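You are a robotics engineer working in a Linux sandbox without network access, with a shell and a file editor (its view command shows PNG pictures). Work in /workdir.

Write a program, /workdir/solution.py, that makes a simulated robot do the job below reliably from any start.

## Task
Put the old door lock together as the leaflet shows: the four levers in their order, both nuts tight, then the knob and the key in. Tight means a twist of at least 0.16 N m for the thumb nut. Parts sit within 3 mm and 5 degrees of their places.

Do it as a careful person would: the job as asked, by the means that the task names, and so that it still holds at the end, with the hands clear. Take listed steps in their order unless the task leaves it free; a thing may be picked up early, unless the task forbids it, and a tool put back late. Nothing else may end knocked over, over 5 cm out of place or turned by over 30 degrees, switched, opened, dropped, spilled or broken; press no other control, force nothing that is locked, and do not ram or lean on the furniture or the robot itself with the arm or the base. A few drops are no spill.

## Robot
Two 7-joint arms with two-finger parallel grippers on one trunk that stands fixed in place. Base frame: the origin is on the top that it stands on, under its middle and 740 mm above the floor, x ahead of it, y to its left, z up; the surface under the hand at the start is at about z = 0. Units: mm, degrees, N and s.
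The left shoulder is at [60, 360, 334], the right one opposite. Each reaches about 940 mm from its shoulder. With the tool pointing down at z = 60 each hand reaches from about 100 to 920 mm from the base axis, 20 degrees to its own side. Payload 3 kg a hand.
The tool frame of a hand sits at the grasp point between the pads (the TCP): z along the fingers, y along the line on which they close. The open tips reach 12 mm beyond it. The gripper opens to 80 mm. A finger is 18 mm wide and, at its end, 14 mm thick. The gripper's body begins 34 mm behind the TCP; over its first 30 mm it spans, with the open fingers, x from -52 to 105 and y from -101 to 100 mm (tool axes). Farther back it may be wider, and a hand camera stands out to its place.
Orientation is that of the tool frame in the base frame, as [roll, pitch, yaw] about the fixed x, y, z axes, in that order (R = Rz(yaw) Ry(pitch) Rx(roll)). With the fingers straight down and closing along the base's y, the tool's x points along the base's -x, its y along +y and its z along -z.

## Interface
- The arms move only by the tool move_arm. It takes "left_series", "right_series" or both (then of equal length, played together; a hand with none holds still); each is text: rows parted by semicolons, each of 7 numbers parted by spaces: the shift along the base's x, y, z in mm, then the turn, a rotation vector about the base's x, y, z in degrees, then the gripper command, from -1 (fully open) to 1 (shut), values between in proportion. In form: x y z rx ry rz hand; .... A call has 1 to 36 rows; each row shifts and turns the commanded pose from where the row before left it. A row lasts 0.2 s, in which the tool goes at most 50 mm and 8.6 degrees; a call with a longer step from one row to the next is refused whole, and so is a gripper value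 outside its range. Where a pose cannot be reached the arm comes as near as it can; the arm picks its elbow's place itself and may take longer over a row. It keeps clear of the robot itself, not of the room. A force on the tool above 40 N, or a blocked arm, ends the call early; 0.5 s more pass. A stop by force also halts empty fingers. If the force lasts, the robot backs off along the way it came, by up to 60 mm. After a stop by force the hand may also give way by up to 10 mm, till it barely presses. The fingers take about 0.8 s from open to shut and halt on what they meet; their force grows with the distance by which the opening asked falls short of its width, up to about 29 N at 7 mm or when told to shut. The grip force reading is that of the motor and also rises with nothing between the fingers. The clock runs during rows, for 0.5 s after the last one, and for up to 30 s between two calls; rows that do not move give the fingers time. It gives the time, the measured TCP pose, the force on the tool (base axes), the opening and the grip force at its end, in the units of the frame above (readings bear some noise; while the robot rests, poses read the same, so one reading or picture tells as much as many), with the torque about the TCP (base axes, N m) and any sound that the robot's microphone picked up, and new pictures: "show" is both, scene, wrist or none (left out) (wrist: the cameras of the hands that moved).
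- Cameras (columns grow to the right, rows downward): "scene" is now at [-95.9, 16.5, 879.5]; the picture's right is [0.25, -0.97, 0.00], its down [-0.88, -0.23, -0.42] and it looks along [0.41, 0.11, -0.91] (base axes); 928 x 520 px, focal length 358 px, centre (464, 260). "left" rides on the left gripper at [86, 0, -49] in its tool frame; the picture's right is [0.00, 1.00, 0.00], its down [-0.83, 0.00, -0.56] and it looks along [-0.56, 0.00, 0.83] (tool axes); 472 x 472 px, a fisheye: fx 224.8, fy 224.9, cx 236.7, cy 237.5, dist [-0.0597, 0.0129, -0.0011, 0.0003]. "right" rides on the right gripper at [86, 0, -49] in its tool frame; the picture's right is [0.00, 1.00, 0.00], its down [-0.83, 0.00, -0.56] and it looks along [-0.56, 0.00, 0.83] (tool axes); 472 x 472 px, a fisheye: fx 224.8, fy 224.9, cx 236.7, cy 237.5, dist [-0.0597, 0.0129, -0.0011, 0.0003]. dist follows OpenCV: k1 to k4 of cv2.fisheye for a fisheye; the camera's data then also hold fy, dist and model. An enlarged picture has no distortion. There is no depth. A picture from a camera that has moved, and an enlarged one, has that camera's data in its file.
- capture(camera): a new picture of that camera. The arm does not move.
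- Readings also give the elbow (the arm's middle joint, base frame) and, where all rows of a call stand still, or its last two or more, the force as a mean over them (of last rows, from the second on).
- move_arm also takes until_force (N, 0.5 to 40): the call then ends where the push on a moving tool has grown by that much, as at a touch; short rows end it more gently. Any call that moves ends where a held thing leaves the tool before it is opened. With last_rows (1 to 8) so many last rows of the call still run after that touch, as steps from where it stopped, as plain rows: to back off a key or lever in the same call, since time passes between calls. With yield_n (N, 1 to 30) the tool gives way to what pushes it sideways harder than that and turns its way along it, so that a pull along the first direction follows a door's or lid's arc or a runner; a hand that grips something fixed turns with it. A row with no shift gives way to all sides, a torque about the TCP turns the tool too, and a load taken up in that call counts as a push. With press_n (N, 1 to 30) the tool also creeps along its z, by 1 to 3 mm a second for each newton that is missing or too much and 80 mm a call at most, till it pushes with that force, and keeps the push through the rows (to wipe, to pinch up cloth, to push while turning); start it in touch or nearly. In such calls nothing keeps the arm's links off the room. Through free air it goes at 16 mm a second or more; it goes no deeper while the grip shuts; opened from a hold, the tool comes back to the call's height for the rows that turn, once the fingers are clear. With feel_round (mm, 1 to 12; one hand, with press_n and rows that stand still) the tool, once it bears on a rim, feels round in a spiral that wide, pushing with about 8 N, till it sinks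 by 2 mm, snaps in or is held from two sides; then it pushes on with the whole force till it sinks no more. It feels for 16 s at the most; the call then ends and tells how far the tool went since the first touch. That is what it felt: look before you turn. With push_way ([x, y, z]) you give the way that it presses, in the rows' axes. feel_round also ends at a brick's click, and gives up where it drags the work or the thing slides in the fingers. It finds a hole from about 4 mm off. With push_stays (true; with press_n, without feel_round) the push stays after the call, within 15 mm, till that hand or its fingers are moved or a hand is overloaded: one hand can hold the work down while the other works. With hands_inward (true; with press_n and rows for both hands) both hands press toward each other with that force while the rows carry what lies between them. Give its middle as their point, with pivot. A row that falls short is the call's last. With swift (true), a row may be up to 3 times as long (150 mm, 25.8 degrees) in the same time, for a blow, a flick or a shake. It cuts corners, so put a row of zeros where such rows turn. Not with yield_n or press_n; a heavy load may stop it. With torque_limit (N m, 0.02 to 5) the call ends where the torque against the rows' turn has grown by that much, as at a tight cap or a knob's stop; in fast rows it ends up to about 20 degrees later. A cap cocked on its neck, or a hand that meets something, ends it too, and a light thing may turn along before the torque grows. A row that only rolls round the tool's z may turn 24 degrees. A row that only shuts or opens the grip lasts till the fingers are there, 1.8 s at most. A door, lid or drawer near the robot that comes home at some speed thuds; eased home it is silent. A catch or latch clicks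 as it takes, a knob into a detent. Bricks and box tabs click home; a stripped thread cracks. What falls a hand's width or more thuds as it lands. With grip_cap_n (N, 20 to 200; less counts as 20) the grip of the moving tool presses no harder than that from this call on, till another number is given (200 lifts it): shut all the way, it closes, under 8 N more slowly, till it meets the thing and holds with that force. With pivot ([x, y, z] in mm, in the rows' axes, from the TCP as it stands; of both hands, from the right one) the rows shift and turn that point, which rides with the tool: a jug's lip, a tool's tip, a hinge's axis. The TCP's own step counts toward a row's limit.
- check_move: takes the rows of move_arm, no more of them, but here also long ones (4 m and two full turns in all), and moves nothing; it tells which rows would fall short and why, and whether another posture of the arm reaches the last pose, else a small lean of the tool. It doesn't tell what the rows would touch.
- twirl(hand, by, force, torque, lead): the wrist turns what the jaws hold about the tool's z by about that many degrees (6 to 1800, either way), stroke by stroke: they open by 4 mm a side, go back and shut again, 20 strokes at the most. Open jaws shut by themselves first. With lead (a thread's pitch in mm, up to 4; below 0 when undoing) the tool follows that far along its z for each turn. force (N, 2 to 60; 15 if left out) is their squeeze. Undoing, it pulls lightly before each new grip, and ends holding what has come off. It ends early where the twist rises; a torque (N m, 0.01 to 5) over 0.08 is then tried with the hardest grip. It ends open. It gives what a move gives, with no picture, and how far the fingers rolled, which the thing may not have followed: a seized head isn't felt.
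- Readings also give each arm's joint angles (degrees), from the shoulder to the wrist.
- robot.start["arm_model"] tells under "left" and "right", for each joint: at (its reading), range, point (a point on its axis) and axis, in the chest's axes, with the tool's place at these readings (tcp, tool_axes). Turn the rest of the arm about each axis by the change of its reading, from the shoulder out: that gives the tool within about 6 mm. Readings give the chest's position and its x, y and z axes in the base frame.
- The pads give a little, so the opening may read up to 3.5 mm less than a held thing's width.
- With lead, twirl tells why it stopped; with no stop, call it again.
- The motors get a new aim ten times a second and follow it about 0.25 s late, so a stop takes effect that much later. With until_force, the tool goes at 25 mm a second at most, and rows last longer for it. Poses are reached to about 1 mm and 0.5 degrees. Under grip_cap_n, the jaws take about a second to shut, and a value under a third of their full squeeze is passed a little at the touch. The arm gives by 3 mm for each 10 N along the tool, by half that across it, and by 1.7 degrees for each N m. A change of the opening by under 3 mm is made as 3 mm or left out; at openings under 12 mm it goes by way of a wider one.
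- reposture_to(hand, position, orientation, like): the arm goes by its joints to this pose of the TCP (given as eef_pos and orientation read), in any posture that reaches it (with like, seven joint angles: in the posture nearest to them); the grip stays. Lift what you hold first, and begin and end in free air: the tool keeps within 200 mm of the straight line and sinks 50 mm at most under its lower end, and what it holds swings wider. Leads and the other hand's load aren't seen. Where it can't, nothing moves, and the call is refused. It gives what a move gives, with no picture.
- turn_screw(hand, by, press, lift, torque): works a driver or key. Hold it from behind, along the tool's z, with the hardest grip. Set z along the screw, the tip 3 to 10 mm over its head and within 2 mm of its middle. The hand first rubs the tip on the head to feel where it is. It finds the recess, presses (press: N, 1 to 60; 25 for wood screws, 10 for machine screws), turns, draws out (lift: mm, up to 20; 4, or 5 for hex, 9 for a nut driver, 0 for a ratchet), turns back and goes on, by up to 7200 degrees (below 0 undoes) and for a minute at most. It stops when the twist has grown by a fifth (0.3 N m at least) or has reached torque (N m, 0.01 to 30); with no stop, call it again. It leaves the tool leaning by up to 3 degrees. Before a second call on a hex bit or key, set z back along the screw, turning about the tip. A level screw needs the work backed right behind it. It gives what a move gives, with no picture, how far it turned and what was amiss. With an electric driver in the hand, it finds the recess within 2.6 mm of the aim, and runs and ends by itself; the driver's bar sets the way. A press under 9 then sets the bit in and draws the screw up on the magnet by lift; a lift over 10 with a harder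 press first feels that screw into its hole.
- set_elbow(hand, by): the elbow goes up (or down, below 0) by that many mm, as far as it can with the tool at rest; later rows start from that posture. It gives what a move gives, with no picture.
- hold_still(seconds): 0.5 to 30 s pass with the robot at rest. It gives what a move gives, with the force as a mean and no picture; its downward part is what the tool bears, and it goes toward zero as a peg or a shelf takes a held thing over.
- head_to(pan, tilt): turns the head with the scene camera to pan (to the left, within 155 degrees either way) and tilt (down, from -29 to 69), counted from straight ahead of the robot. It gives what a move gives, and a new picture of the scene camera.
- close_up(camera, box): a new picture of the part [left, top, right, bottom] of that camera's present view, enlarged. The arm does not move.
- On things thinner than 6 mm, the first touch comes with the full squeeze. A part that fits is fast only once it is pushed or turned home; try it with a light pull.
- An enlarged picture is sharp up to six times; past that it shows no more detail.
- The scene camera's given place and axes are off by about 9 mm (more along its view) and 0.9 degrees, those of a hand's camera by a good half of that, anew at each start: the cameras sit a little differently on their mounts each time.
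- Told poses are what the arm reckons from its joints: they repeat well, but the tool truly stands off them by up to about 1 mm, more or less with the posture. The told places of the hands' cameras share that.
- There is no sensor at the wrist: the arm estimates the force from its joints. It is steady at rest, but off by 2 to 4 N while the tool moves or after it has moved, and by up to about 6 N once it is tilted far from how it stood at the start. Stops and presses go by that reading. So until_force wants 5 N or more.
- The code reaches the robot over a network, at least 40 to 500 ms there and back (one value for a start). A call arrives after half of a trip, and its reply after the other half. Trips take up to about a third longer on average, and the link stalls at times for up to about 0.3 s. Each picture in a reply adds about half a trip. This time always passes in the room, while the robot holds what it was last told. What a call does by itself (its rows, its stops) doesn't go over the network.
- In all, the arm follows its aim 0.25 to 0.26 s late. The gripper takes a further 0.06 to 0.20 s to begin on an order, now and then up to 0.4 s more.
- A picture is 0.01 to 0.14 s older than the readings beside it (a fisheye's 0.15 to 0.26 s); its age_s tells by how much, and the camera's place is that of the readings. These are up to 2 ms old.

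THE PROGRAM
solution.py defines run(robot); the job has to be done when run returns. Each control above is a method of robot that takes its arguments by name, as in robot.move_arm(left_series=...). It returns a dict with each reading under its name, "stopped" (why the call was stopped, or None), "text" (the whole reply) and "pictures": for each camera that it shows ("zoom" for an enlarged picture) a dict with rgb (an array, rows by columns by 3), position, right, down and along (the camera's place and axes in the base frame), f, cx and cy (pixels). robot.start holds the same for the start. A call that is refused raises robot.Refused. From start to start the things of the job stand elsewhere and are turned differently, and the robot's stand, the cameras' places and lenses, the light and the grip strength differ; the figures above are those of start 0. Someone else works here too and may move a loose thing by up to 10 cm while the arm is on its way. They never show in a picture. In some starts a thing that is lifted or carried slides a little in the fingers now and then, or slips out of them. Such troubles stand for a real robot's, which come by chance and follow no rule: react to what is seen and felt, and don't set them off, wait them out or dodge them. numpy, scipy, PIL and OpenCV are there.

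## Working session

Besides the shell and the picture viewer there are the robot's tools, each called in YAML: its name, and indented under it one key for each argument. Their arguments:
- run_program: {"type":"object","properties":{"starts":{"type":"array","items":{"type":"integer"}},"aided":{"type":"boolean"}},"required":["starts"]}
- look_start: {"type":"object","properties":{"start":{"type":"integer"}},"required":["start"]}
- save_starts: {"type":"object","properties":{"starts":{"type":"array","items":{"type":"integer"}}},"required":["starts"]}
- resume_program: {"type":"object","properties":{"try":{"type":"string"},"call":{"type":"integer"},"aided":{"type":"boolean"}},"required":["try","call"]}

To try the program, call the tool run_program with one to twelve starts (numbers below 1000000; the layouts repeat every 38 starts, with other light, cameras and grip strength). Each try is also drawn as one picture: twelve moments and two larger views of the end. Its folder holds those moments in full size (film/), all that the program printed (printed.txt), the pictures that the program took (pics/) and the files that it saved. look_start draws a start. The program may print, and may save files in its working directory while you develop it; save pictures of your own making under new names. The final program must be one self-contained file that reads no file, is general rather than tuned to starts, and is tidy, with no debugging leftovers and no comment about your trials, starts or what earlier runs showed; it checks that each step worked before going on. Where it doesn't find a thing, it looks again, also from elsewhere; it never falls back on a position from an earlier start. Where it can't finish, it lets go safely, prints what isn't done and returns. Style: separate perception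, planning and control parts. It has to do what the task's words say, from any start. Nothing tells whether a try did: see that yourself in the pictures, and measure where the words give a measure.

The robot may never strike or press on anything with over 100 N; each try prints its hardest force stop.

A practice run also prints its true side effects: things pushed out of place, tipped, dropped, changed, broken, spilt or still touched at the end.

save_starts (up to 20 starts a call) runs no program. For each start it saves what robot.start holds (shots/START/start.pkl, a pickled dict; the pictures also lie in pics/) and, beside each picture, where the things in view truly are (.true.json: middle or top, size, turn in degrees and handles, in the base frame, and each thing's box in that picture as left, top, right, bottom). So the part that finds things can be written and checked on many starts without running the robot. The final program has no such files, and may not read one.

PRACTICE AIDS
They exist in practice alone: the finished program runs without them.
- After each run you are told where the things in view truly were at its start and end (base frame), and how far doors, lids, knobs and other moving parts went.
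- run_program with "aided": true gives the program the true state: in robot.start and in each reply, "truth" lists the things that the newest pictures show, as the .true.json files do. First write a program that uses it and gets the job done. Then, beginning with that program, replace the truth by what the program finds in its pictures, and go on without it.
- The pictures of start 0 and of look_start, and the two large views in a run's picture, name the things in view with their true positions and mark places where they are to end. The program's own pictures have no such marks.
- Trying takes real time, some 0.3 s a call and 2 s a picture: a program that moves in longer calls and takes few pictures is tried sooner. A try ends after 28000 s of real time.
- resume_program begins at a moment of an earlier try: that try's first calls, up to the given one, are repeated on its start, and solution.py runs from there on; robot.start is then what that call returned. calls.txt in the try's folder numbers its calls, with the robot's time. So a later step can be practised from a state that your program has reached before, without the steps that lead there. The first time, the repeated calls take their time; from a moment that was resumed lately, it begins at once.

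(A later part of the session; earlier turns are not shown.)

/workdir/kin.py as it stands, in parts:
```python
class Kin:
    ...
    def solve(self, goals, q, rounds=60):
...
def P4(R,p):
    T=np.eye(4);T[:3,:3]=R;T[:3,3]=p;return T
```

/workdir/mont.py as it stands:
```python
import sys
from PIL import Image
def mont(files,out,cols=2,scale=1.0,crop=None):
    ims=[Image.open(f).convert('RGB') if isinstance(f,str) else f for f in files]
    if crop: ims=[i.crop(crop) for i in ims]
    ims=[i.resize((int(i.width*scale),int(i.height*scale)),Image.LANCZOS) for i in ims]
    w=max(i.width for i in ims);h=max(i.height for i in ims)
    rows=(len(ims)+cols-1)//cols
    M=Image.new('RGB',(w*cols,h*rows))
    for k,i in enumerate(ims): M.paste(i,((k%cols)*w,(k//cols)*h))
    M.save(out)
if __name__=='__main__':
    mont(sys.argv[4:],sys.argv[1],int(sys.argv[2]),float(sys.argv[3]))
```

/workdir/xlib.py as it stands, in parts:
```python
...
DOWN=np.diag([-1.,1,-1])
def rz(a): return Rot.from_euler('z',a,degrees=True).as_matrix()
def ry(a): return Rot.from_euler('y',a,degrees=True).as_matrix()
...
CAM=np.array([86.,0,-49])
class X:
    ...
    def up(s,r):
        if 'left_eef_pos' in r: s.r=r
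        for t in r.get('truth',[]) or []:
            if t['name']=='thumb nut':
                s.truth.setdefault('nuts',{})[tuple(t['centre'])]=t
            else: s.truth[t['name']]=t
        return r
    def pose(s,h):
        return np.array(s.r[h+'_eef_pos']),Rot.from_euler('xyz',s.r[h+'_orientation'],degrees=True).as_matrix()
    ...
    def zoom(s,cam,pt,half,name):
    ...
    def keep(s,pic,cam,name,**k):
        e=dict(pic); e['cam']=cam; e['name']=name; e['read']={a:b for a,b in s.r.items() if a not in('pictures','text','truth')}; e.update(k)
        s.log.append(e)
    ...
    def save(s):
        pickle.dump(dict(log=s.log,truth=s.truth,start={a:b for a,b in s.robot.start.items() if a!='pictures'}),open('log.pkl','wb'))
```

run_program:
  starts: [9,2]
  aided: true

```text
start 9: the program ran to its end; ended at 13 s after 16 calls; force stops 0; side effects: none; picture: runs/007_start9/film.png
truly, at the start (base frame, mm): dead bolt middle [358.0, 234.0, 21.0], turned 138.0 degrees; brass lock lever middle [325.0, 293.0, 16.0], turned -15.0 degrees; steel lock lever middle [298.0, 197.0, 16.0], turned -15.0 degrees; copper lock lever middle [338.0, 342.0, 16.0], turned -15.0 degrees; black lock lever middle [310.0, 246.0, 16.0], turned -16.0 degrees; latch bolt middle [277.0, 327.0, 14.0], turned -104.0 degrees; brass follower middle [336.0, -238.0, 11.0], turned -130.0 degrees; lock cover middle [184.0, -558.0, 9.0], turned -176.0 degrees; white door knob middle [141.0, -231.0, 33.0], turned -25.0 degrees; iron door key middle [235.0, -391.0, 43.0], turned -98.0 degrees; thumb nut middle [378.0, -151.0, 8.0], turned -116.0 degrees; thumb nut middle [41.0, -477.0, 8.0], turned -109.0 degrees; leaflet middle [543.0, -18.0, 133.0], turned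 -90.0 degrees; lock case middle [250.0, -100.0, 30.0], turned -90.0 degrees; knob block middle [242.0, -343.0, 13.0], turned -98.0 degrees
truly, at the end (base frame, mm): dead bolt middle [358.0, 234.0, 21.0], turned 138.0 degrees; brass lock lever middle [325.0, 293.0, 16.0], turned -15.0 degrees; steel lock lever middle [298.0, 197.0, 16.0], turned -15.0 degrees; copper lock lever middle [338.0, 342.0, 16.0], turned -15.0 degrees; black lock lever middle [310.0, 246.0, 16.0], turned -16.0 degrees; latch bolt middle [277.0, 327.0, 14.0], turned -104.0 degrees; brass follower middle [336.0, -238.0, 11.0], turned -130.0 degrees; lock cover middle [184.0, -558.0, 9.0], turned -176.0 degrees; white door knob middle [141.0, -231.0, 33.0], turned -25.0 degrees; iron door key middle [235.0, -391.0, 43.0], turned -98.0 degrees; thumb nut middle [378.0, -151.0, 8.0], turned -116.0 degrees; thumb nut middle [41.0, -477.0, 8.0], turned -109.0 degrees
rep left dt 3.2 [ 0.9 -0.3  0. ] [0.23 0.09 0.13] [-45. -12.   1. 123. -14. 100. -23.] [-45.7, -11.7, 1.1, 123.1, -13.6, 99.8, -23.0] None
rep right dt 2.3 [-0.3 -0.1 -0.3] [ 0.24 -0.3  -0.02] [-45. -12.   1. 123. -14. 100. -23.] [-45.9, -11.8, 1.0, 123.2, -13.3, 99.7, -23.6] None

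start 2: the program ran to its end; ended at 9 s after 16 calls; force stops 0; side effects: none; picture: runs/007_start2/film.png
truly, at the start (base frame, mm): dead bolt middle [468.0, 405.0, 8.0], turned 165.0 degrees; brass lock lever middle [283.0, 397.0, 16.0], turned 11.0 degrees; steel lock lever middle [302.0, 299.0, 16.0], turned 11.0 degrees; copper lock lever middle [274.0, 446.0, 16.0], turned 11.0 degrees; black lock lever middle [293.0, 348.0, 16.0], turned 11.0 degrees; latch bolt middle [214.0, 479.0, 17.0], turned -56.0 degrees; brass follower middle [243.0, 85.0, 11.0], turned 65.0 degrees; lock cover middle [78.0, -182.0, 9.0], turned -172.0 degrees; white door knob middle [442.0, -266.0, 33.0], turned -15.0 degrees; iron door key middle [340.0, -238.0, 43.0], turned -76.0 degrees; thumb nut middle [207.0, -173.0, 8.0], turned -50.0 degrees; thumb nut middle [159.0, 56.0, 8.0], turned 14.0 degrees; leaflet middle [614.0, 82.0, 133.0], turned -99.0 degrees; lock case middle [350.0, 50.0, 30.0], turned -90.0 degrees; lock parts board middle [299.0, 324.0, 8.0], turned -79.0 degrees; knob block middle [329.0, -191.0, 13.0], turned -76.0 degrees
truly, at the end (base frame, mm): dead bolt middle [468.0, 405.0, 8.0], turned 165.0 degrees; brass lock lever middle [283.0, 397.0, 16.0], turned 11.0 degrees; steel lock lever middle [302.0, 299.0, 16.0], turned 11.0 degrees; copper lock lever middle [274.0, 446.0, 16.0], turned 11.0 degrees; black lock lever middle [293.0, 348.0, 16.0], turned 11.0 degrees; latch bolt middle [214.0, 479.0, 17.0], turned -56.0 degrees; brass follower middle [243.0, 85.0, 11.0], turned 65.0 degrees; lock cover middle [78.0, -182.0, 9.0], turned -172.0 degrees; white door knob middle [442.0, -266.0, 33.0], turned -15.0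 degrees; iron door key middle [340.0, -238.0, 43.0], turned -76.0 degrees; thumb nut middle [207.0, -173.0, 8.0], turned -50.0 degrees; thumb nut middle [159.0, 56.0, 8.0], turned 14.0 degrees
rep left dt 1.7 [0.  0.3 0.4] [-0.07  0.19  0.  ] [-45. -12.   1. 123. -14. 100. -23.] [-45.5, -11.6, 0.9, 122.9, -13.7, 100.0, -23.3] None
rep right dt 3.2 [-0.7 -0.5 -0.2] [ 0.09 -0.24  0.09] [-45. -12.   1. 123. -14. 100. -23.] [-44.3, -11.8, -0.5, 123.2, -13.7, 99.7, -23.5] None
```

```bash
cd /workdir; python3 - <<'E'
import pickle
from PIL import Image
from mont import mont
M=Image.new('RGB',(1900,1100))
for k,s in enumerate((9,2)):
    L={e['name']:Image.fromarray(e['rgb']) for e in pickle.load(open(f'runs/007_start{s}/log.pkl','rb'))['log']}
    if k==0:
        for i in range(3):
            for j in range(2): M.paste(L[f'tile{i}{j}'].resize((630,353)),(i*632,j*355))
    M.paste(L['full'].crop((100,60,828,450)).resize((500,268)),(k*950,720))
    for i,n in enumerate(['sideleft','sideright']): M.paste(L[n].resize((225,225)),(k*950+500+i*225,720))
M.save('/tmp/a.png')
E
```

```text
(no output)
```

View /tmp/a.png

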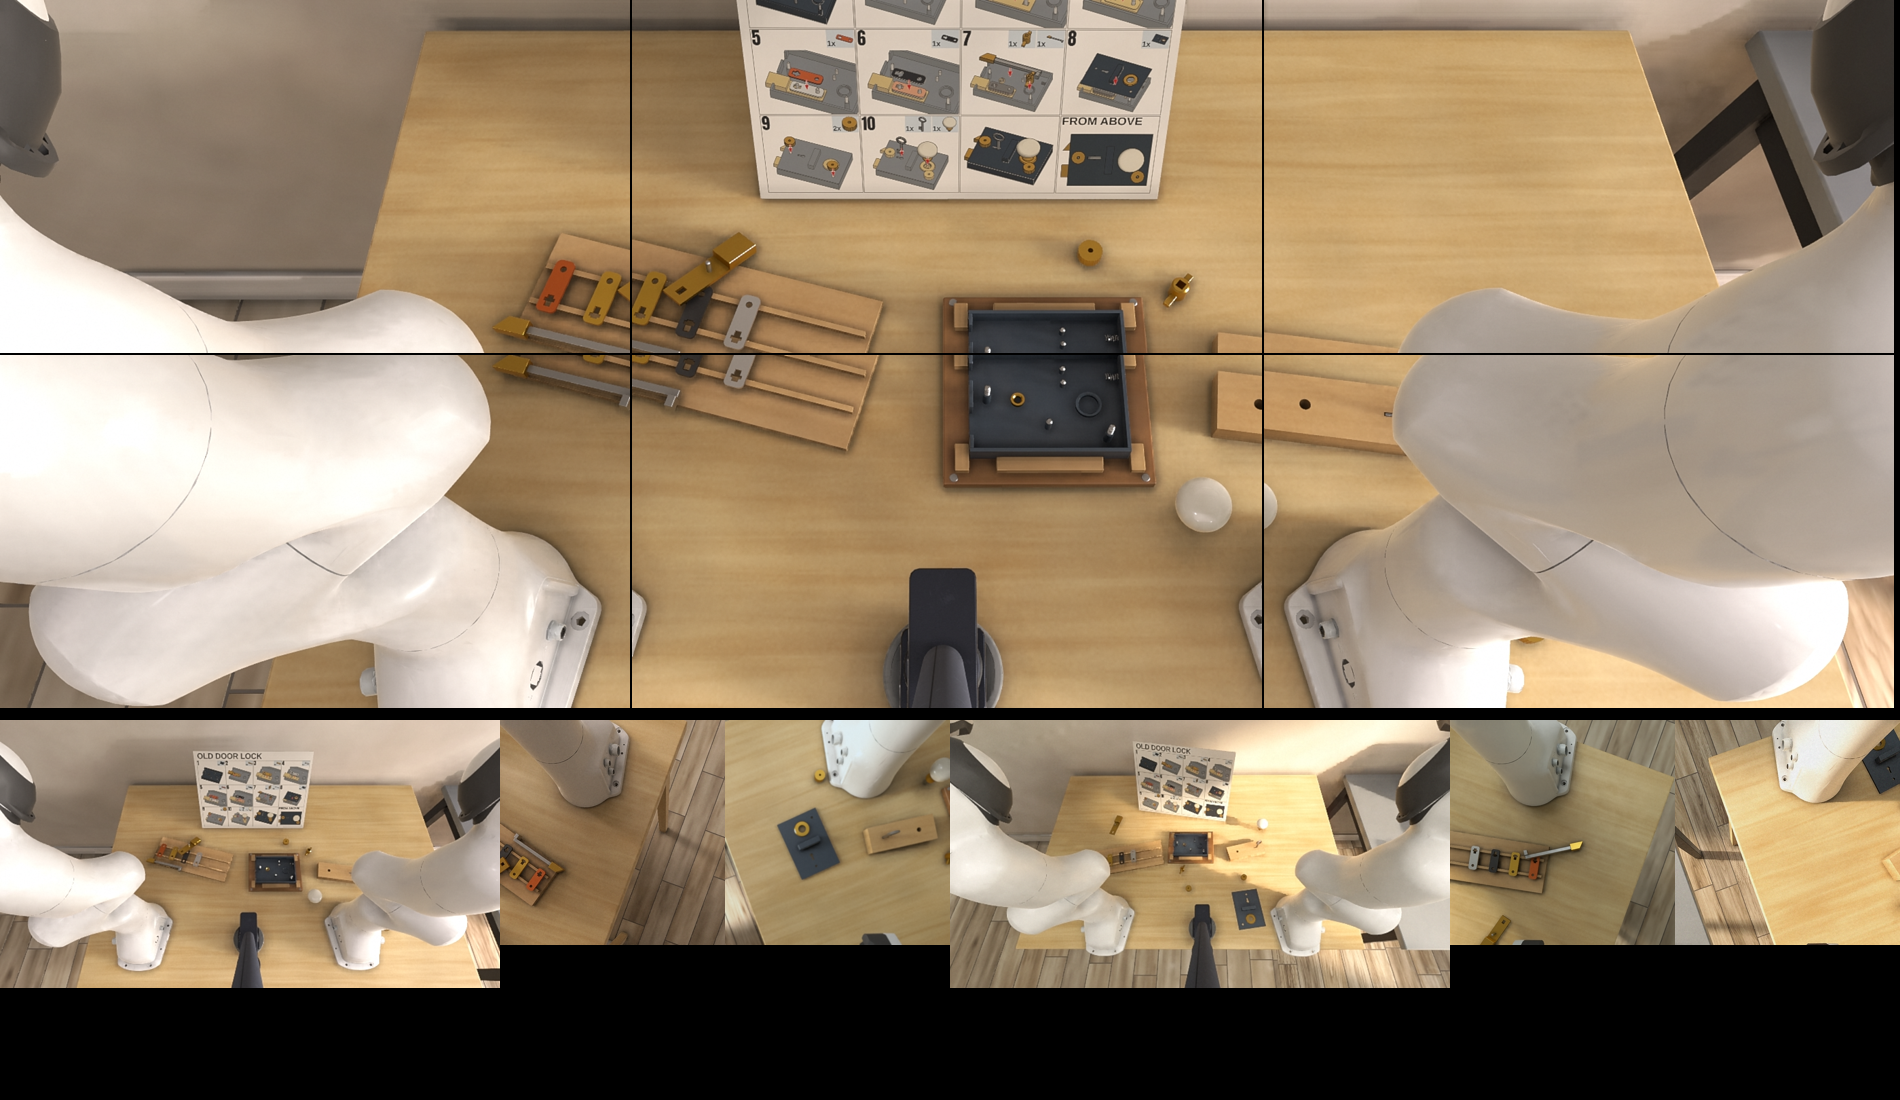

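```bash
cd /workdir; cat >> kin.py <<'E'
def rep(x,h,T,q=None,quiet=False):
    if not hasattr(x,'K'): x.K={k:Kin(x.robot.start['arm_model'][k],np.array(x.robot.start['chest position'])) for k in('left','right')}
    if q is None:
        s=1 if h=='right' else -1
        b=s*np.degrees(np.arctan2(T[1,3]+s*360,T[0,3]-60))
        seeds=[[b+d,-10,-d,135,0,60,w] for d in(0,-30,30) for w in(-150,-45,60)]
        Q,e=x.K[h].solve(np.tile(T,(len(seeds),1,1)),seeds)
        k=np.argmin(e*100+np.abs(Q[:,2])*.1+np.abs(Q[:,4])*.05); q=Q[k]
        if e[k]>1: print('no ik',h,np.round(T[:3,3]),e[k]); return False
    t=x.r['time_s']
    try:
        r=x.up(x.robot.reposture_to(hand=h,position=[float(v) for v in T[:3,3]],orientation=[float(v) for v in Rot.from_matrix(T[:3,:3]).as_euler('xyz',degrees=True)],like=[float(v) for v in q]))
    except x.robot.Refused as e:
        print('refused',h,np.round(T[:3,3]),np.round(q),e); return False
    p1,R1=x.pose(h)
    if not quiet or r['stopped']: print('rep',h,'dt %.1f'%(r['time_s']-t),np.round(p1-T[:3,3],1),np.round(np.degrees(Rot.from_matrix(R1@T[:3,:3].T).as_rotvec()),2),np.round(q),r[h+'_joint angles'],r['stopped'])
    return True
def aim(c,yaw,tilt,dist):
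    R=rz(yaw)@ry(tilt)@DOWN
    return P4(R,np.array(c)-R@np.array([-.56,0,.83])*dist-R@CAM)
def rise(x):
    rows={}
    for h in('left','right'):
        p,R=x.pose(h); rows[h+'_series']=x.rows(h,[p[0],p[1],400],R,n=4)[1]
    x.up(x.robot.move_arm(**rows))
def park(x,h):
    s=1 if h=='left' else -1
    R=rz(s*15)@ry(18)@DOWN
    return rep(x,h,P4(R,np.array([300,s*570,450])-R@CAM),quiet=True)
E
cat > exp.py <<'E'
def run(robot):
    x=X(robot); T=x.truth
    try:
        rise(x)
        for h in('left','right'): park(x,h)
        r=x.up(robot.head_to(pan=0,tilt=65)); pic=r['pictures']['scene']; x.keep(pic,'scene','full')
        for h,s in(('left',1),('right',-1)):
            x.zoom(h,[170,s*520,0],205,'t%s0'%h[0]); x.zoom(h,[450,s*500,0],205,'t%s1'%h[0])
            R=ry(18)@DOWN
            rep(x,h,P4(R,np.array([320,s*170,450])-R@CAM),quiet=True)
            x.zoom(h,[170,s*160,0],205,'t%s2'%h[0]); x.zoom(h,[450,s*170,0],205,'t%s3'%h[0])
            for n in('dead bolt','latch bolt'):
                c=np.array(T[n]['centre'])
                if (c[1]>-60)==(s>0):
                    b=np.degrees(np.arctan2(c[1]-s*360,c[0]-60)); k=0
                    for yaw,tilt in[(b,25),(b+70,10),(b-70,10),(b,40),(b,55),(b+50,40)]:
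                        if k<2 and rep(x,h,aim(c,yaw,tilt,260),quiet=True):
                            x.zoom(h,c,85,n[:4]+str(k)); k+=1
            park(x,h)
    finally: x.save()
E
cat xlib.py kin.py exp.py > solution.py
```

```text
(no output)
```

run_program:
  starts: [0,1,2,3,4,5,6,7,8,9,10,11]
  aided: true

```text
start 0: the program ran to its end; ended at 25 s after 24 calls; force stops 0; side effects: none; picture: runs/008_start0/film.png
truly, at the start (base frame, mm): dead bolt middle [518.0, 392.0, 8.0], turned 159.0 degrees; brass lock lever middle [336.0, 479.0, 16.0], turned 9.0 degrees; steel lock lever middle [352.0, 380.0, 16.0], turned 9.0 degrees; copper lock lever middle [328.0, 528.0, 16.0], turned 9.0 degrees; black lock lever middle [344.0, 430.0, 16.0], turned 9.0 degrees; latch bolt middle [248.0, 545.0, 6.0], turned -116.0 degrees; brass follower middle [223.0, 393.0, 11.0], turned 26.0 degrees; lock cover middle [192.0, -171.0, 9.0], turned -48.0 degrees; white door knob middle [226.0, -354.0, 33.0], turned -177.0 degrees; iron door key middle [385.0, -166.0, 43.0], turned -89.0 degrees; thumb nut middle [452.0, -236.0, 8.0], turned 122.0 degrees; thumb nut middle [540.0, -185.0, 8.0], turned 87.0 degrees; leaflet middle [585.0, 114.0, 133.0], turned -93.0 degrees; lock case middle [350.0, 100.0, 30.0], turned -90.0 degrees; knob block middle [384.0, -117.0, 13.0], turned -89.0 degrees; lock parts board middle [350.0, 405.0, 8.0], turned -81.0 degrees
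truly, at the end (base frame, mm): dead bolt middle [518.0, 392.0, 8.0], turned 159.0 degrees; brass lock lever middle [336.0, 479.0, 16.0], turned 9.0 degrees; steel lock lever middle [352.0, 380.0, 16.0], turned 9.0 degrees; copper lock lever middle [328.0, 528.0, 16.0], turned 9.0 degrees; black lock lever middle [344.0, 430.0, 16.0], turned 9.0 degrees; latch bolt middle [248.0, 545.0, 6.0], turned -116.0 degrees; brass follower middle [223.0, 393.0, 11.0], turned 26.0 degrees; lock cover middle [192.0, -171.0, 9.0], turned -48.0 degrees; white door knob middle [226.0, -354.0, 33.0], turned -177.0 degrees; iron door key middle [385.0, -166.0, 43.0], turned -89.0 degrees; thumb nut middle [452.0, -236.0, 8.0], turned 122.0 degrees; thumb nut middle [540.0, -185.0, 8.0], turned 87.0 degrees; lock parts board middle [350.0, 405.0, 8.0], turned -81.0 degrees
no ik left [260. 518. 181.] 90.32755814577325
no ik left [221. 558. 181.] 90.09363860556945

start 1: the program ran to its end; ended at 37 s after 24 calls; force stops 0; side effects: none; picture: runs/008_start1/film.png
truly, at the start (base frame, mm): dead bolt middle [220.0, 598.0, 13.0], turned 168.0 degrees; brass lock lever middle [317.0, 577.0, 16.0], turned -19.0 degrees; steel lock lever middle [285.0, 482.0, 16.0], turned -19.0 degrees; copper lock lever middle [333.0, 624.0, 16.0], turned -19.0 degrees; black lock lever middle [301.0, 530.0, 16.0], turned -19.0 degrees; latch bolt middle [236.0, 242.0, 6.0], turned 106.0 degrees; brass follower middle [440.0, 354.0, 11.0], turned -103.0 degrees; lock cover middle [176.0, 32.0, 9.0], turned 111.0 degrees; white door knob middle [299.0, -232.0, 33.0], turned 147.0 degrees; iron door key middle [393.0, -120.0, 43.0], turned -108.0 degrees; thumb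 nut middle [315.0, -84.0, 8.0], turned -14.0 degrees; thumb nut middle [370.0, 53.0, 8.0], turned -77.0 degrees; leaflet middle [639.0, 77.0, 133.0], turned -94.0 degrees; lock parts board middle [294.0, 505.0, 8.0], turned -109.0 degrees; knob block middle [408.0, -74.0, 13.0], turned -108.0 degrees; lock case middle [350.0, 200.0, 30.0], turned -90.0 degrees
truly, at the end (base frame, mm): dead bolt middle [220.0, 598.0, 13.0], turned 168.0 degrees; brass lock lever middle [317.0, 577.0, 16.0], turned -19.0 degrees; steel lock lever middle [285.0, 482.0, 16.0], turned -19.0 degrees; copper lock lever middle [333.0, 624.0, 16.0], turned -19.0 degrees; black lock lever middle [301.0, 530.0, 16.0], turned -19.0 degrees; latch bolt middle [236.0, 242.0, 6.0], turned 106.0 degrees; brass follower middle [440.0, 354.0, 11.0], turned -103.0 degrees; lock cover middle [176.0, 32.0, 9.0], turned 111.0 degrees; white door knob middle [299.0, -232.0, 33.0], turned 147.0 degrees; iron door key middle [393.0, -120.0, 43.0], turned -108.0 degrees; thumb nut middle [315.0, -84.0, 8.0], turned -14.0 degrees; thumb nut middle [370.0, 53.0, 8.0], turned -77.0 degrees; lock parts board middle [294.0, 505.0, 8.0], turned -109.0 degrees; black cartridge middle [280.0, -880.0, 48.0], turned -90.0 degrees
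no ik left [238. 574. 188.] 37.10044581470076
no ik left [191. 605. 188.] 36.8090402161154
no ik left [212. 224. 181.] 221.00768868716005
no ik left [243. 271. 181.] 220.43663217150456

start 2: the program ran to its end; ended at 25 s after 24 calls; force stops 0; side effects: none; picture: runs/008_start2/film.png
truly, at the start (base frame, mm): dead bolt middle [468.0, 405.0, 8.0], turned 165.0 degrees; brass lock lever middle [283.0, 397.0, 16.0], turned 11.0 degrees; steel lock lever middle [302.0, 299.0, 16.0], turned 11.0 degrees; copper lock lever middle [274.0, 446.0, 16.0], turned 11.0 degrees; black lock lever middle [293.0, 348.0, 16.0], turned 11.0 degrees; latch bolt middle [214.0, 479.0, 17.0], turned -56.0 degrees; brass follower middle [243.0, 85.0, 11.0], turned 65.0 degrees; lock cover middle [78.0, -182.0, 9.0], turned -172.0 degrees; white door knob middle [442.0, -266.0, 33.0], turned -15.0 degrees; iron door key middle [340.0, -238.0, 43.0], turned -76.0 degrees; thumb nut middle [207.0, -173.0, 8.0], turned -50.0 degrees; thumb nut middle [159.0, 56.0, 8.0], turned 14.0 degrees; leaflet middle [614.0, 82.0, 133.0], turned -99.0 degrees; lock case middle [350.0, 50.0, 30.0], turned -90.0 degrees; lock parts board middle [299.0, 324.0, 8.0], turned -79.0 degrees; knob block middle [329.0, -191.0, 13.0], turned -76.0 degrees
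truly, at the end (base frame, mm): dead bolt middle [468.0, 405.0, 8.0], turned 165.0 degrees; brass lock lever middle [283.0, 397.0, 16.0], turned 11.0 degrees; steel lock lever middle [302.0, 299.0, 16.0], turned 11.0 degrees; copper lock lever middle [274.0, 446.0, 16.0], turned 11.0 degrees; black lock lever middle [293.0, 348.0, 16.0], turned 11.0 degrees; latch bolt middle [214.0, 479.0, 17.0], turned -56.0 degrees; brass follower middle [243.0, 85.0, 11.0], turned 65.0 degrees; lock cover middle [78.0, -182.0, 9.0], turned -172.0 degrees; white door knob middle [442.0, -266.0, 33.0], turned -15.0 degrees; iron door key middle [340.0, -238.0, 43.0], turned -76.0 degrees; thumb nut middle [207.0, -173.0, 8.0], turned -50.0 degrees; thumb nut middle [159.0, 56.0, 8.0], turned 14.0 degrees
no ik left [223. 451. 192.] 225.10563398794562
no ik left [189. 495. 192.] 224.96963432963764

start 3: the program ran to its end; ended at 38 s after 24 calls; force stops 0; side effects: none; picture: runs/008_start3/film.png
truly, at the start (base frame, mm): dead bolt middle [304.0, 68.0, 25.0], turned -164.0 degrees; brass lock lever middle [319.0, 189.0, 16.0], turned 9.0 degrees; steel lock lever middle [336.0, 91.0, 16.0], turned 9.0 degrees; copper lock lever middle [311.0, 239.0, 16.0], turned 9.0 degrees; black lock lever middle [328.0, 140.0, 16.0], turned 9.0 degrees; latch bolt middle [230.0, 185.0, 14.0], turned -44.0 degrees; brass follower middle [486.0, -110.0, 11.0], turned 41.0 degrees; lock cover middle [127.0, -533.0, 9.0], turned 79.0 degrees; white door knob middle [203.0, -221.0, 33.0], turned -42.0 degrees; iron door key middle [330.0, -540.0, 43.0], turned -109.0 degrees; thumb nut middle [432.0, -646.0, 8.0], turned 8.0 degrees; thumb nut middle [516.0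, -444.0, 8.0], turned 97.0 degrees; knob block middle [346.0, -494.0, 13.0], turned -109.0 degrees; leaflet middle [636.0, -193.0, 133.0], turned -90.0 degrees; lock parts board middle [334.0, 116.0, 8.0], turned -81.0 degrees; lock case middle [350.0, -200.0, 30.0], turned -90.0 degrees
truly, at the end (base frame, mm): dead bolt middle [304.0, 68.0, 25.0], turned -164.0 degrees; brass lock lever middle [319.0, 189.0, 16.0], turned 9.0 degrees; steel lock lever middle [336.0, 91.0, 16.0], turned 9.0 degrees; copper lock lever middle [311.0, 239.0, 16.0], turned 9.0 degrees; black lock lever middle [328.0, 140.0, 16.0], turned 9.0 degrees; latch bolt middle [230.0, 185.0, 14.0], turned -44.0 degrees; brass follower middle [486.0, -110.0, 11.0], turned 41.0 degrees; lock cover middle [127.0, -533.0, 9.0], turned 79.0 degrees; white door knob middle [203.0, -221.0, 33.0], turned -42.0 degrees; iron door key middle [330.0, -540.0, 43.0], turned -109.0 degrees; thumb nut middle [432.0, -646.0, 8.0], turned 8.0 degrees; thumb nut middle [516.0, -444.0, 8.0], turned 97.0 degrees; knob block middle [346.0, -494.0, 13.0], turned -109.0 degrees
no ik left [203. 173. 189.] 127.70234251054526
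no ik left [243. 212. 189.] 127.74275924038372

start 4: the program ran to its end; ended at 29 s after 24 calls; force stops 0; side effects: none; picture: runs/008_start4/film.png
truly, at the start (base frame, mm): dead bolt middle [189.0, -23.0, 20.0], turned -19.0 degrees; brass lock lever middle [240.0, 195.0, 16.0], turned -2.0 degrees; steel lock lever middle [236.0, 95.0, 16.0], turned -2.0 degrees; copper lock lever middle [242.0, 245.0, 16.0], turned -2.0 degrees; black lock lever middle [238.0, 145.0, 16.0], turned -2.0 degrees; latch bolt middle [339.0, 101.0, 11.0], turned -18.0 degrees; brass follower middle [373.0, 6.0, 11.0], turned -54.0 degrees; lock cover middle [262.0, -422.0, 9.0], turned -37.0 degrees; white door knob middle [630.0, -335.0, 33.0], turned -178.0 degrees; iron door key middle [415.0, -501.0, 43.0], turned -94.0 degrees; thumb nut middle [320.0, -587.0, 8.0], turned 80.0 degrees; thumb nut middle [116.0, -257.0, 8.0], turned -90.0 degrees; leaflet middle [616.0, -70.0, 133.0], turned -94.0 degrees; knob block middle [418.0, -453.0, 13.0], turned -94.0 degrees; lock case middle [350.0, -150.0, 30.0], turned -90.0 degrees; lock parts board middle [239.0, 120.0, 8.0], turned -92.0 degrees
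truly, at the end (base frame, mm): dead bolt middle [189.0, -23.0, 20.0], turned -19.0 degrees; brass lock lever middle [240.0, 195.0, 16.0], turned -2.0 degrees; steel lock lever middle [236.0, 95.0, 16.0], turned -2.0 degrees; copper lock lever middle [242.0, 245.0, 16.0], turned -2.0 degrees; black lock lever middle [238.0, 145.0, 16.0], turned -2.0 degrees; latch bolt middle [339.0, 101.0, 11.0], turned -18.0 degrees; brass follower middle [373.0, 6.0, 11.0], turned -54.0 degrees; lock cover middle [262.0, -422.0, 9.0], turned -37.0 degrees; white door knob middle [630.0, -335.0, 33.0], turned -178.0 degrees; iron door key middle [415.0, -501.0, 43.0], turned -94.0 degrees; thumb nut middle [320.0, -587.0, 8.0], turned 80.0 degrees; thumb nut middle [116.0, -257.0, 8.0], turned -90.0 degrees; knob block middle [418.0, -453.0, 13.0], turned -94.0 degrees

start 5: the program ran to its end; ended at 28 s after 24 calls; force stops 0; side effects: none; picture: runs/008_start5/film.png
truly, at the start (base frame, mm): dead bolt middle [375.0, 358.0, 8.0], turned 95.0 degrees; brass lock lever middle [268.0, 452.0, 16.0], turned -17.0 degrees; steel lock lever middle [239.0, 356.0, 16.0], turned -17.0 degrees; copper lock lever middle [283.0, 499.0, 16.0], turned -17.0 degrees; black lock lever middle [253.0, 404.0, 16.0], turned -17.0 degrees; latch bolt middle [254.0, 415.0, 24.0], turned -117.0 degrees; brass follower middle [424.0, 248.0, 11.0], turned -145.0 degrees; lock cover middle [173.0, -172.0, 9.0], turned -27.0 degrees; white door knob middle [388.0, -118.0, 16.0], turned 86.0 degrees; iron door key middle [333.0, -255.0, 43.0], turned -105.0 degrees; thumb nut middle [37.0, -224.0, 8.0], turned 3.0 degrees; thumb nut middle [166.0, -18.0, 8.0], turned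 -165.0 degrees; leaflet middle [544.0, -54.0, 133.0], turned -79.0 degrees; lock parts board middle [248.0, 379.0, 8.0], turned -107.0 degrees; lock case middle [300.0, 50.0, 30.0], turned -90.0 degrees
truly, at the end (base frame, mm): dead bolt middle [375.0, 358.0, 8.0], turned 95.0 degrees; brass lock lever middle [268.0, 452.0, 16.0], turned -17.0 degrees; steel lock lever middle [239.0, 356.0, 16.0], turned -17.0 degrees; copper lock lever middle [283.0, 499.0, 16.0], turned -17.0 degrees; black lock lever middle [253.0, 404.0, 16.0], turned -17.0 degrees; latch bolt middle [254.0, 415.0, 24.0], turned -117.0 degrees; brass follower middle [424.0, 248.0, 11.0], turned -145.0 degrees; lock cover middle [173.0, -172.0, 9.0], turned -27.0 degrees; white door knob middle [388.0, -118.0, 16.0], turned 86.0 degrees; iron door key middle [333.0, -255.0, 43.0], turned -105.0 degrees; thumb nut middle [37.0, -224.0, 8.0], turned 3.0 degrees; thumb nut middle [166.0, -18.0, 8.0], turned -165.0 degrees; lock parts board middle [248.0, 379.0, 8.0], turned -107.0 degrees
no ik left [252. 385. 199.] 207.386565500527
no ik left [237. 439. 199.] 207.6278463405025

start 6: the program ran to its end; ended at 29 s after 24 calls; force stops 0; side effects: none; picture: runs/008_start6/film.png
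truly, at the start (base frame, mm): dead bolt middle [327.0, 338.0, 22.0], turned -171.0 degrees; brass lock lever middle [249.0, 436.0, 16.0], turned 18.0 degrees; steel lock lever middle [279.0, 341.0, 16.0], turned 18.0 degrees; copper lock lever middle [233.0, 484.0, 16.0], turned 18.0 degrees; black lock lever middle [264.0, 389.0, 16.0], turned 18.0 degrees; latch bolt middle [165.0, 520.0, 12.0], turned 113.0 degrees; brass follower middle [188.0, 78.0, 11.0], turned -139.0 degrees; lock cover middle [162.0, -172.0, 9.0], turned 118.0 degrees; white door knob middle [406.0, -73.0, 33.0], turned -135.0 degrees; iron door key middle [404.0, -254.0, 43.0], turned -114.0 degrees; thumb nut middle [284.0, -388.0, 8.0], turned -96.0 degrees; thumb nut middle [233.0, -48.0, 8.0], turned -148.0 degrees; leaflet middle [580.0, 137.0, 133.0], turned -92.0 degrees; lock case middle [350.0, 50.0, 30.0], turned -90.0 degrees; lock parts board middle [273.0, 365.0, 8.0], turned -72.0 degrees; knob block middle [424.0, -210.0, 13.0], turned -114.0 degrees
truly, at the end (base frame, mm): dead bolt middle [327.0, 338.0, 22.0], turned -171.0 degrees; brass lock lever middle [249.0, 436.0, 16.0], turned 18.0 degrees; steel lock lever middle [279.0, 341.0, 16.0], turned 18.0 degrees; copper lock lever middle [233.0, 484.0, 16.0], turned 18.0 degrees; black lock lever middle [264.0, 389.0, 16.0], turned 18.0 degrees; latch bolt middle [165.0, 520.0, 12.0], turned 113.0 degrees; brass follower middle [188.0, 78.0, 11.0], turned -139.0 degrees; lock cover middle [162.0, -172.0, 9.0], turned 118.0 degrees; white door knob middle [406.0, -73.0, 33.0], turned -135.0 degrees; iron door key middle [404.0, -254.0, 43.0], turned -114.0 degrees; thumb nut middle [284.0, -388.0, 8.0], turned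 -96.0 degrees; thumb nut middle [233.0, -48.0, 8.0], turned -148.0 degrees; lock parts board middle [273.0, 365.0, 8.0], turned -72.0 degrees
no ik left [315. 311. 197.] 68.75199125101116
no ik left [319. 367. 197.] 68.57951851823294
no ik left [183. 496. 187.] 227.8869067030111
no ik left [136. 527. 187.] 227.99822006953852

start 7: the program ran to its end; ended at 30 s after 24 calls; force stops 0; side effects: none; picture: runs/008_start7/film.png
truly, at the start (base frame, mm): dead bolt middle [175.0, -158.0, 8.0], turned 177.0 degrees; brass lock lever middle [243.0, 280.0, 16.0], turned 9.0 degrees; steel lock lever middle [258.0, 181.0, 16.0], turned 9.0 degrees; copper lock lever middle [235.0, 330.0, 16.0], turned 9.0 degrees; black lock lever middle [250.0, 231.0, 16.0], turned 9.0 degrees; latch bolt middle [290.0, 83.0, 21.0], turned -129.0 degrees; brass follower middle [409.0, 71.0, 11.0], turned -180.0 degrees; lock cover middle [264.0, -330.0, 9.0], turned 146.0 degrees; white door knob middle [335.0, -503.0, 33.0], turned 36.0 degrees; iron door key middle [451.0, -389.0, 43.0], turned -71.0 degrees; thumb nut middle [422.0, -470.0, 8.0], turned -61.0 degrees; leaflet middle [613.0, -106.0, 133.0], turned -92.0 degrees; knob block middle [436.0, -343.0, 13.0], turned -71.0 degrees; lock case middle [350.0, -100.0, 30.0], turned -90.0 degrees
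truly, at the end (base frame, mm): dead bolt middle [175.0, -158.0, 8.0], turned 177.0 degrees; brass lock lever middle [243.0, 280.0, 16.0], turned 9.0 degrees; steel lock lever middle [258.0, 181.0, 16.0], turned 9.0 degrees; copper lock lever middle [235.0, 330.0, 16.0], turned 9.0 degrees; black lock lever middle [250.0, 231.0, 16.0], turned 9.0 degrees; latch bolt middle [290.0, 83.0, 21.0], turned -129.0 degrees; brass follower middle [409.0, 71.0, 11.0], turned -180.0 degrees; lock cover middle [264.0, -330.0, 9.0], turned 146.0 degrees; white door knob middle [335.0, -503.0, 33.0], turned 36.0 degrees; iron door key middle [451.0, -389.0, 43.0], turned -71.0 degrees; thumb nut middle [422.0, -470.0, 8.0], turned -61.0 degrees; thumb nut middle [161.0, -483.0, 8.0], turned 108.0 degrees; knob block middle [436.0, -343.0, 13.0], turned -71.0 degrees
no ik right [ 194. -181.  183.] 160.58997448707748
no ik right [ 146. -153.  183.] 160.67477009791347

start 8: the program ran to its end; ended at 29 s after 24 calls; force stops 0; side effects: none; picture: runs/008_start8/film.png
truly, at the start (base frame, mm): dead bolt middle [173.0, 193.0, 16.0], turned -104.0 degrees; brass lock lever middle [229.0, 235.0, 16.0], turned 9.0 degrees; steel lock lever middle [246.0, 136.0, 16.0], turned 10.0 degrees; copper lock lever middle [221.0, 284.0, 16.0], turned 10.0 degrees; black lock lever middle [238.0, 186.0, 16.0], turned 10.0 degrees; latch bolt middle [305.0, 402.0, 6.0], turned -135.0 degrees; brass follower middle [480.0, 163.0, 11.0], turned -122.0 degrees; white door knob middle [251.0, -431.0, 33.0], turned -180.0 degrees; iron door key middle [408.0, -402.0, 43.0], turned -98.0 degrees; thumb nut middle [284.0, -253.0, 8.0], turned 21.0 degrees; thumb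 nut middle [127.0, -129.0, 8.0], turned 172.0 degrees; leaflet middle [585.0, -127.0, 133.0], turned -88.0 degrees; lock case middle [350.0, -100.0, 30.0], turned -90.0 degrees; knob block middle [415.0, -355.0, 13.0], turned -98.0 degrees; lock parts board middle [244.0, 161.0, 8.0], turned -80.0 degrees
truly, at the end (base frame, mm): dead bolt middle [173.0, 193.0, 16.0], turned -104.0 degrees; brass lock lever middle [229.0, 235.0, 16.0], turned 9.0 degrees; steel lock lever middle [246.0, 136.0, 16.0], turned 10.0 degrees; copper lock lever middle [221.0, 284.0, 16.0], turned 10.0 degrees; black lock lever middle [238.0, 186.0, 16.0], turned 10.0 degrees; latch bolt middle [305.0, 402.0, 6.0], turned -135.0 degrees; brass follower middle [480.0, 163.0, 11.0], turned -122.0 degrees; lock cover middle [185.0, -570.0, 9.0], turned -51.0 degrees; white door knob middle [251.0, -431.0, 33.0], turned -180.0 degrees; iron door key middle [408.0, -402.0, 43.0], turned -98.0 degrees; thumb nut middle [284.0, -253.0, 8.0], turned 21.0 degrees; thumb nut middle [127.0, -129.0, 8.0], turned 172.0 degrees; knob block middle [415.0, -355.0, 13.0], turned -98.0 degrees
no ik left [144. 186. 191.] 227.44738264506765
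no ik left [190. 217. 191.] 227.1633519831111
no ik left [300. 373. 181.] 124.30177167369587
no ik left [290. 428. 181.] 124.022344375081

start 9: the program ran to its end; ended at 33 s after 24 calls; force stops 0; side effects: none; picture: runs/008_start9/film.png
truly, at the start (base frame, mm): dead bolt middle [358.0, 234.0, 21.0], turned 138.0 degrees; brass lock lever middle [325.0, 293.0, 16.0], turned -15.0 degrees; steel lock lever middle [298.0, 197.0, 16.0], turned -15.0 degrees; copper lock lever middle [338.0, 342.0, 16.0], turned -15.0 degrees; black lock lever middle [310.0, 246.0, 16.0], turned -16.0 degrees; latch bolt middle [277.0, 327.0, 14.0], turned -104.0 degrees; brass follower middle [336.0, -238.0, 11.0], turned -130.0 degrees; lock cover middle [184.0, -558.0, 9.0], turned -176.0 degrees; white door knob middle [141.0, -231.0, 33.0], turned -25.0 degrees; iron door key middle [235.0, -391.0, 43.0], turned -98.0 degrees; thumb nut middle [378.0, -151.0, 8.0], turned -116.0 degrees; thumb nut middle [41.0, -477.0, 8.0], turned -109.0 degrees; leaflet middle [543.0, -18.0, 133.0], turned -90.0 degrees; lock case middle [250.0, -100.0, 30.0], turned -90.0 degrees; knob block middle [242.0, -343.0, 13.0], turned -98.0 degrees
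truly, at the end (base frame, mm): dead bolt middle [358.0, 234.0, 21.0], turned 138.0 degrees; brass lock lever middle [325.0, 293.0, 16.0], turned -15.0 degrees; steel lock lever middle [298.0, 197.0, 16.0], turned -15.0 degrees; copper lock lever middle [338.0, 342.0, 16.0], turned -15.0 degrees; black lock lever middle [310.0, 246.0, 16.0], turned -16.0 degrees; latch bolt middle [277.0, 327.0, 14.0], turned -104.0 degrees; brass follower middle [336.0, -238.0, 11.0], turned -130.0 degrees; lock cover middle [184.0, -558.0, 9.0], turned -176.0 degrees; white door knob middle [141.0, -231.0, 33.0], turned -25.0 degrees; iron door key middle [235.0, -391.0, 43.0], turned -98.0 degrees; thumb nut middle [378.0, -151.0, 8.0], turned -116.0 degrees; thumb nut middle [41.0, -477.0, 8.0], turned -109.0 degrees
no ik left [263. 301. 189.] 184.59415148240836
no ik left [271. 356. 189.] 184.50827846057635

start 10: the program ran to its end; ended at 34 s after 24 calls; force stops 0; side effects: none; picture: runs/008_start10/film.png
truly, at the start (base frame, mm): dead bolt middle [216.0, -194.0, 8.0], turned -142.0 degrees; brass lock lever middle [257.0, 256.0, 16.0], turned -16.0 degrees; steel lock lever middle [230.0, 160.0, 16.0], turned -16.0 degrees; copper lock lever middle [271.0, 304.0, 16.0], turned -16.0 degrees; black lock lever middle [243.0, 208.0, 16.0], turned -16.0 degrees; latch bolt middle [225.0, 390.0, 6.0], turned 133.0 degrees; brass follower middle [368.0, 60.0, 11.0], turned -173.0 degrees; lock cover middle [280.0, -332.0, 9.0], turned -24.0 degrees; white door knob middle [410.0, -533.0, 33.0], turned 89.0 degrees; iron door key middle [422.0, -410.0, 43.0], turned -101.0 degrees; thumb nut middle [339.0, -220.0, 8.0], turned 136.0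 degrees; thumb nut middle [236.0, -532.0, 8.0], turned 69.0 degrees; leaflet middle [616.0, -193.0, 133.0], turned -84.0 degrees; knob block middle [431.0, -363.0, 13.0], turned -101.0 degrees; lock case middle [350.0, -100.0, 30.0], turned -90.0 degrees
truly, at the end (base frame, mm): dead bolt middle [216.0, -194.0, 8.0], turned -142.0 degrees; brass lock lever middle [257.0, 256.0, 16.0], turned -16.0 degrees; steel lock lever middle [230.0, 160.0, 16.0], turned -16.0 degrees; copper lock lever middle [271.0, 304.0, 16.0], turned -16.0 degrees; black lock lever middle [243.0, 208.0, 16.0], turned -16.0 degrees; latch bolt middle [225.0, 390.0, 6.0], turned 133.0 degrees; brass follower middle [368.0, 60.0, 11.0], turned -173.0 degrees; lock cover middle [280.0, -332.0, 9.0], turned -24.0 degrees; white door knob middle [410.0, -533.0, 33.0], turned 89.0 degrees; iron door key middle [422.0, -410.0, 43.0], turned -101.0 degrees; thumb nut middle [339.0, -220.0, 8.0], turned 136.0 degrees; thumb nut middle [236.0, -532.0, 8.0], turned 69.0 degrees; knob block middle [431.0, -363.0, 13.0], turned -101.0 degrees
no ik left [241. 393. 182.] 47.014926370140635
no ik left [220. 361. 181.] 215.7223237822178
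no ik left [210. 416. 181.] 215.66775800721604
no ik right [ 229. -221.  183.] 172.4391858718512
no ik right [ 189. -182.  183.] 172.3238652255779

start 11: the program ran to its end; ended at 28 s after 24 calls; force stops 0; side effects: none; picture: runs/008_start11/film.png
truly, at the start (base frame, mm): dead bolt middle [327.0, 74.0, 23.0], turned -169.0 degrees; brass lock lever middle [278.0, 173.0, 16.0], turned 5.0 degrees; steel lock lever middle [288.0, 73.0, 16.0], turned 5.0 degrees; copper lock lever middle [274.0, 223.0, 16.0], turned 5.0 degrees; black lock lever middle [283.0, 123.0, 16.0], turned 5.0 degrees; latch bolt middle [365.0, 253.0, 6.0], turned 158.0 degrees; brass follower middle [483.0, -287.0, 11.0], turned 116.0 degrees; lock cover middle [168.0, -526.0, 9.0], turned -174.0 degrees; white door knob middle [213.0, -312.0, 33.0], turned -88.0 degrees; iron door key middle [455.0, -462.0, 43.0], turned -88.0 degrees; thumb nut middle [489.0, -527.0, 8.0], turned 100.0 degrees; thumb nut middle [330.0, -383.0, 8.0], turned 179.0 degrees; knob block middle [453.0, -414.0, 13.0], turned -88.0 degrees; leaflet middle [631.0, -240.0, 133.0], turned -89.0 degrees; lock parts board middle [287.0, 98.0, 8.0], turned -85.0 degrees; lock case middle [350.0, -200.0, 30.0], turned -90.0 degrees
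truly, at the end (base frame, mm): dead bolt middle [327.0, 74.0, 23.0], turned -169.0 degrees; brass lock lever middle [278.0, 173.0, 16.0], turned 5.0 degrees; steel lock lever middle [288.0, 73.0, 16.0], turned 5.0 degrees; copper lock lever middle [274.0, 223.0, 16.0], turned 5.0 degrees; black lock lever middle [283.0, 123.0, 16.0], turned 5.0 degrees; latch bolt middle [365.0, 253.0, 6.0], turned 158.0 degrees; brass follower middle [483.0, -287.0, 11.0], turned 116.0 degrees; lock cover middle [168.0, -526.0, 9.0], turned -174.0 degrees; white door knob middle [213.0, -312.0, 33.0], turned -88.0 degrees; iron door key middle [455.0, -462.0, 43.0], turned -88.0 degrees; thumb nut middle [489.0, -527.0, 8.0], turned 100.0 degrees; thumb nut middle [330.0, -383.0, 8.0], turned 179.0 degrees; knob block middle [453.0, -414.0, 13.0], turned -88.0 degrees
```

```bash
cd /workdir; python3 - <<'E'
import pickle
from PIL import Image,ImageDraw
from mont import mont
ims=[]
for s in (2,5,6):
    L={e['name']:Image.fromarray(e['rgb']) for e in pickle.load(open(f'runs/008_start{s}/log.pkl','rb'))['log']}
    ims+=[L[n] for n in('tl0','tl1','tl2','tl3','tr0','tr1','tr2','tr3')]
mont(ims,'/tmp/a.png',8,0.5)
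ims=[]
for s in range(12):
    for e in pickle.load(open(f'runs/008_start{s}/log.pkl','rb'))['log']:
        if e['name'] in('dead0','latc0'):
            im=Image.fromarray(e['rgb']); ImageDraw.Draw(im).text((3,3),str(s),fill=(255,0,0),font_size=30); ims.append(im)
mont(ims,'/tmp/b.png',6,0.6)
E
```

```text
(no output)
```

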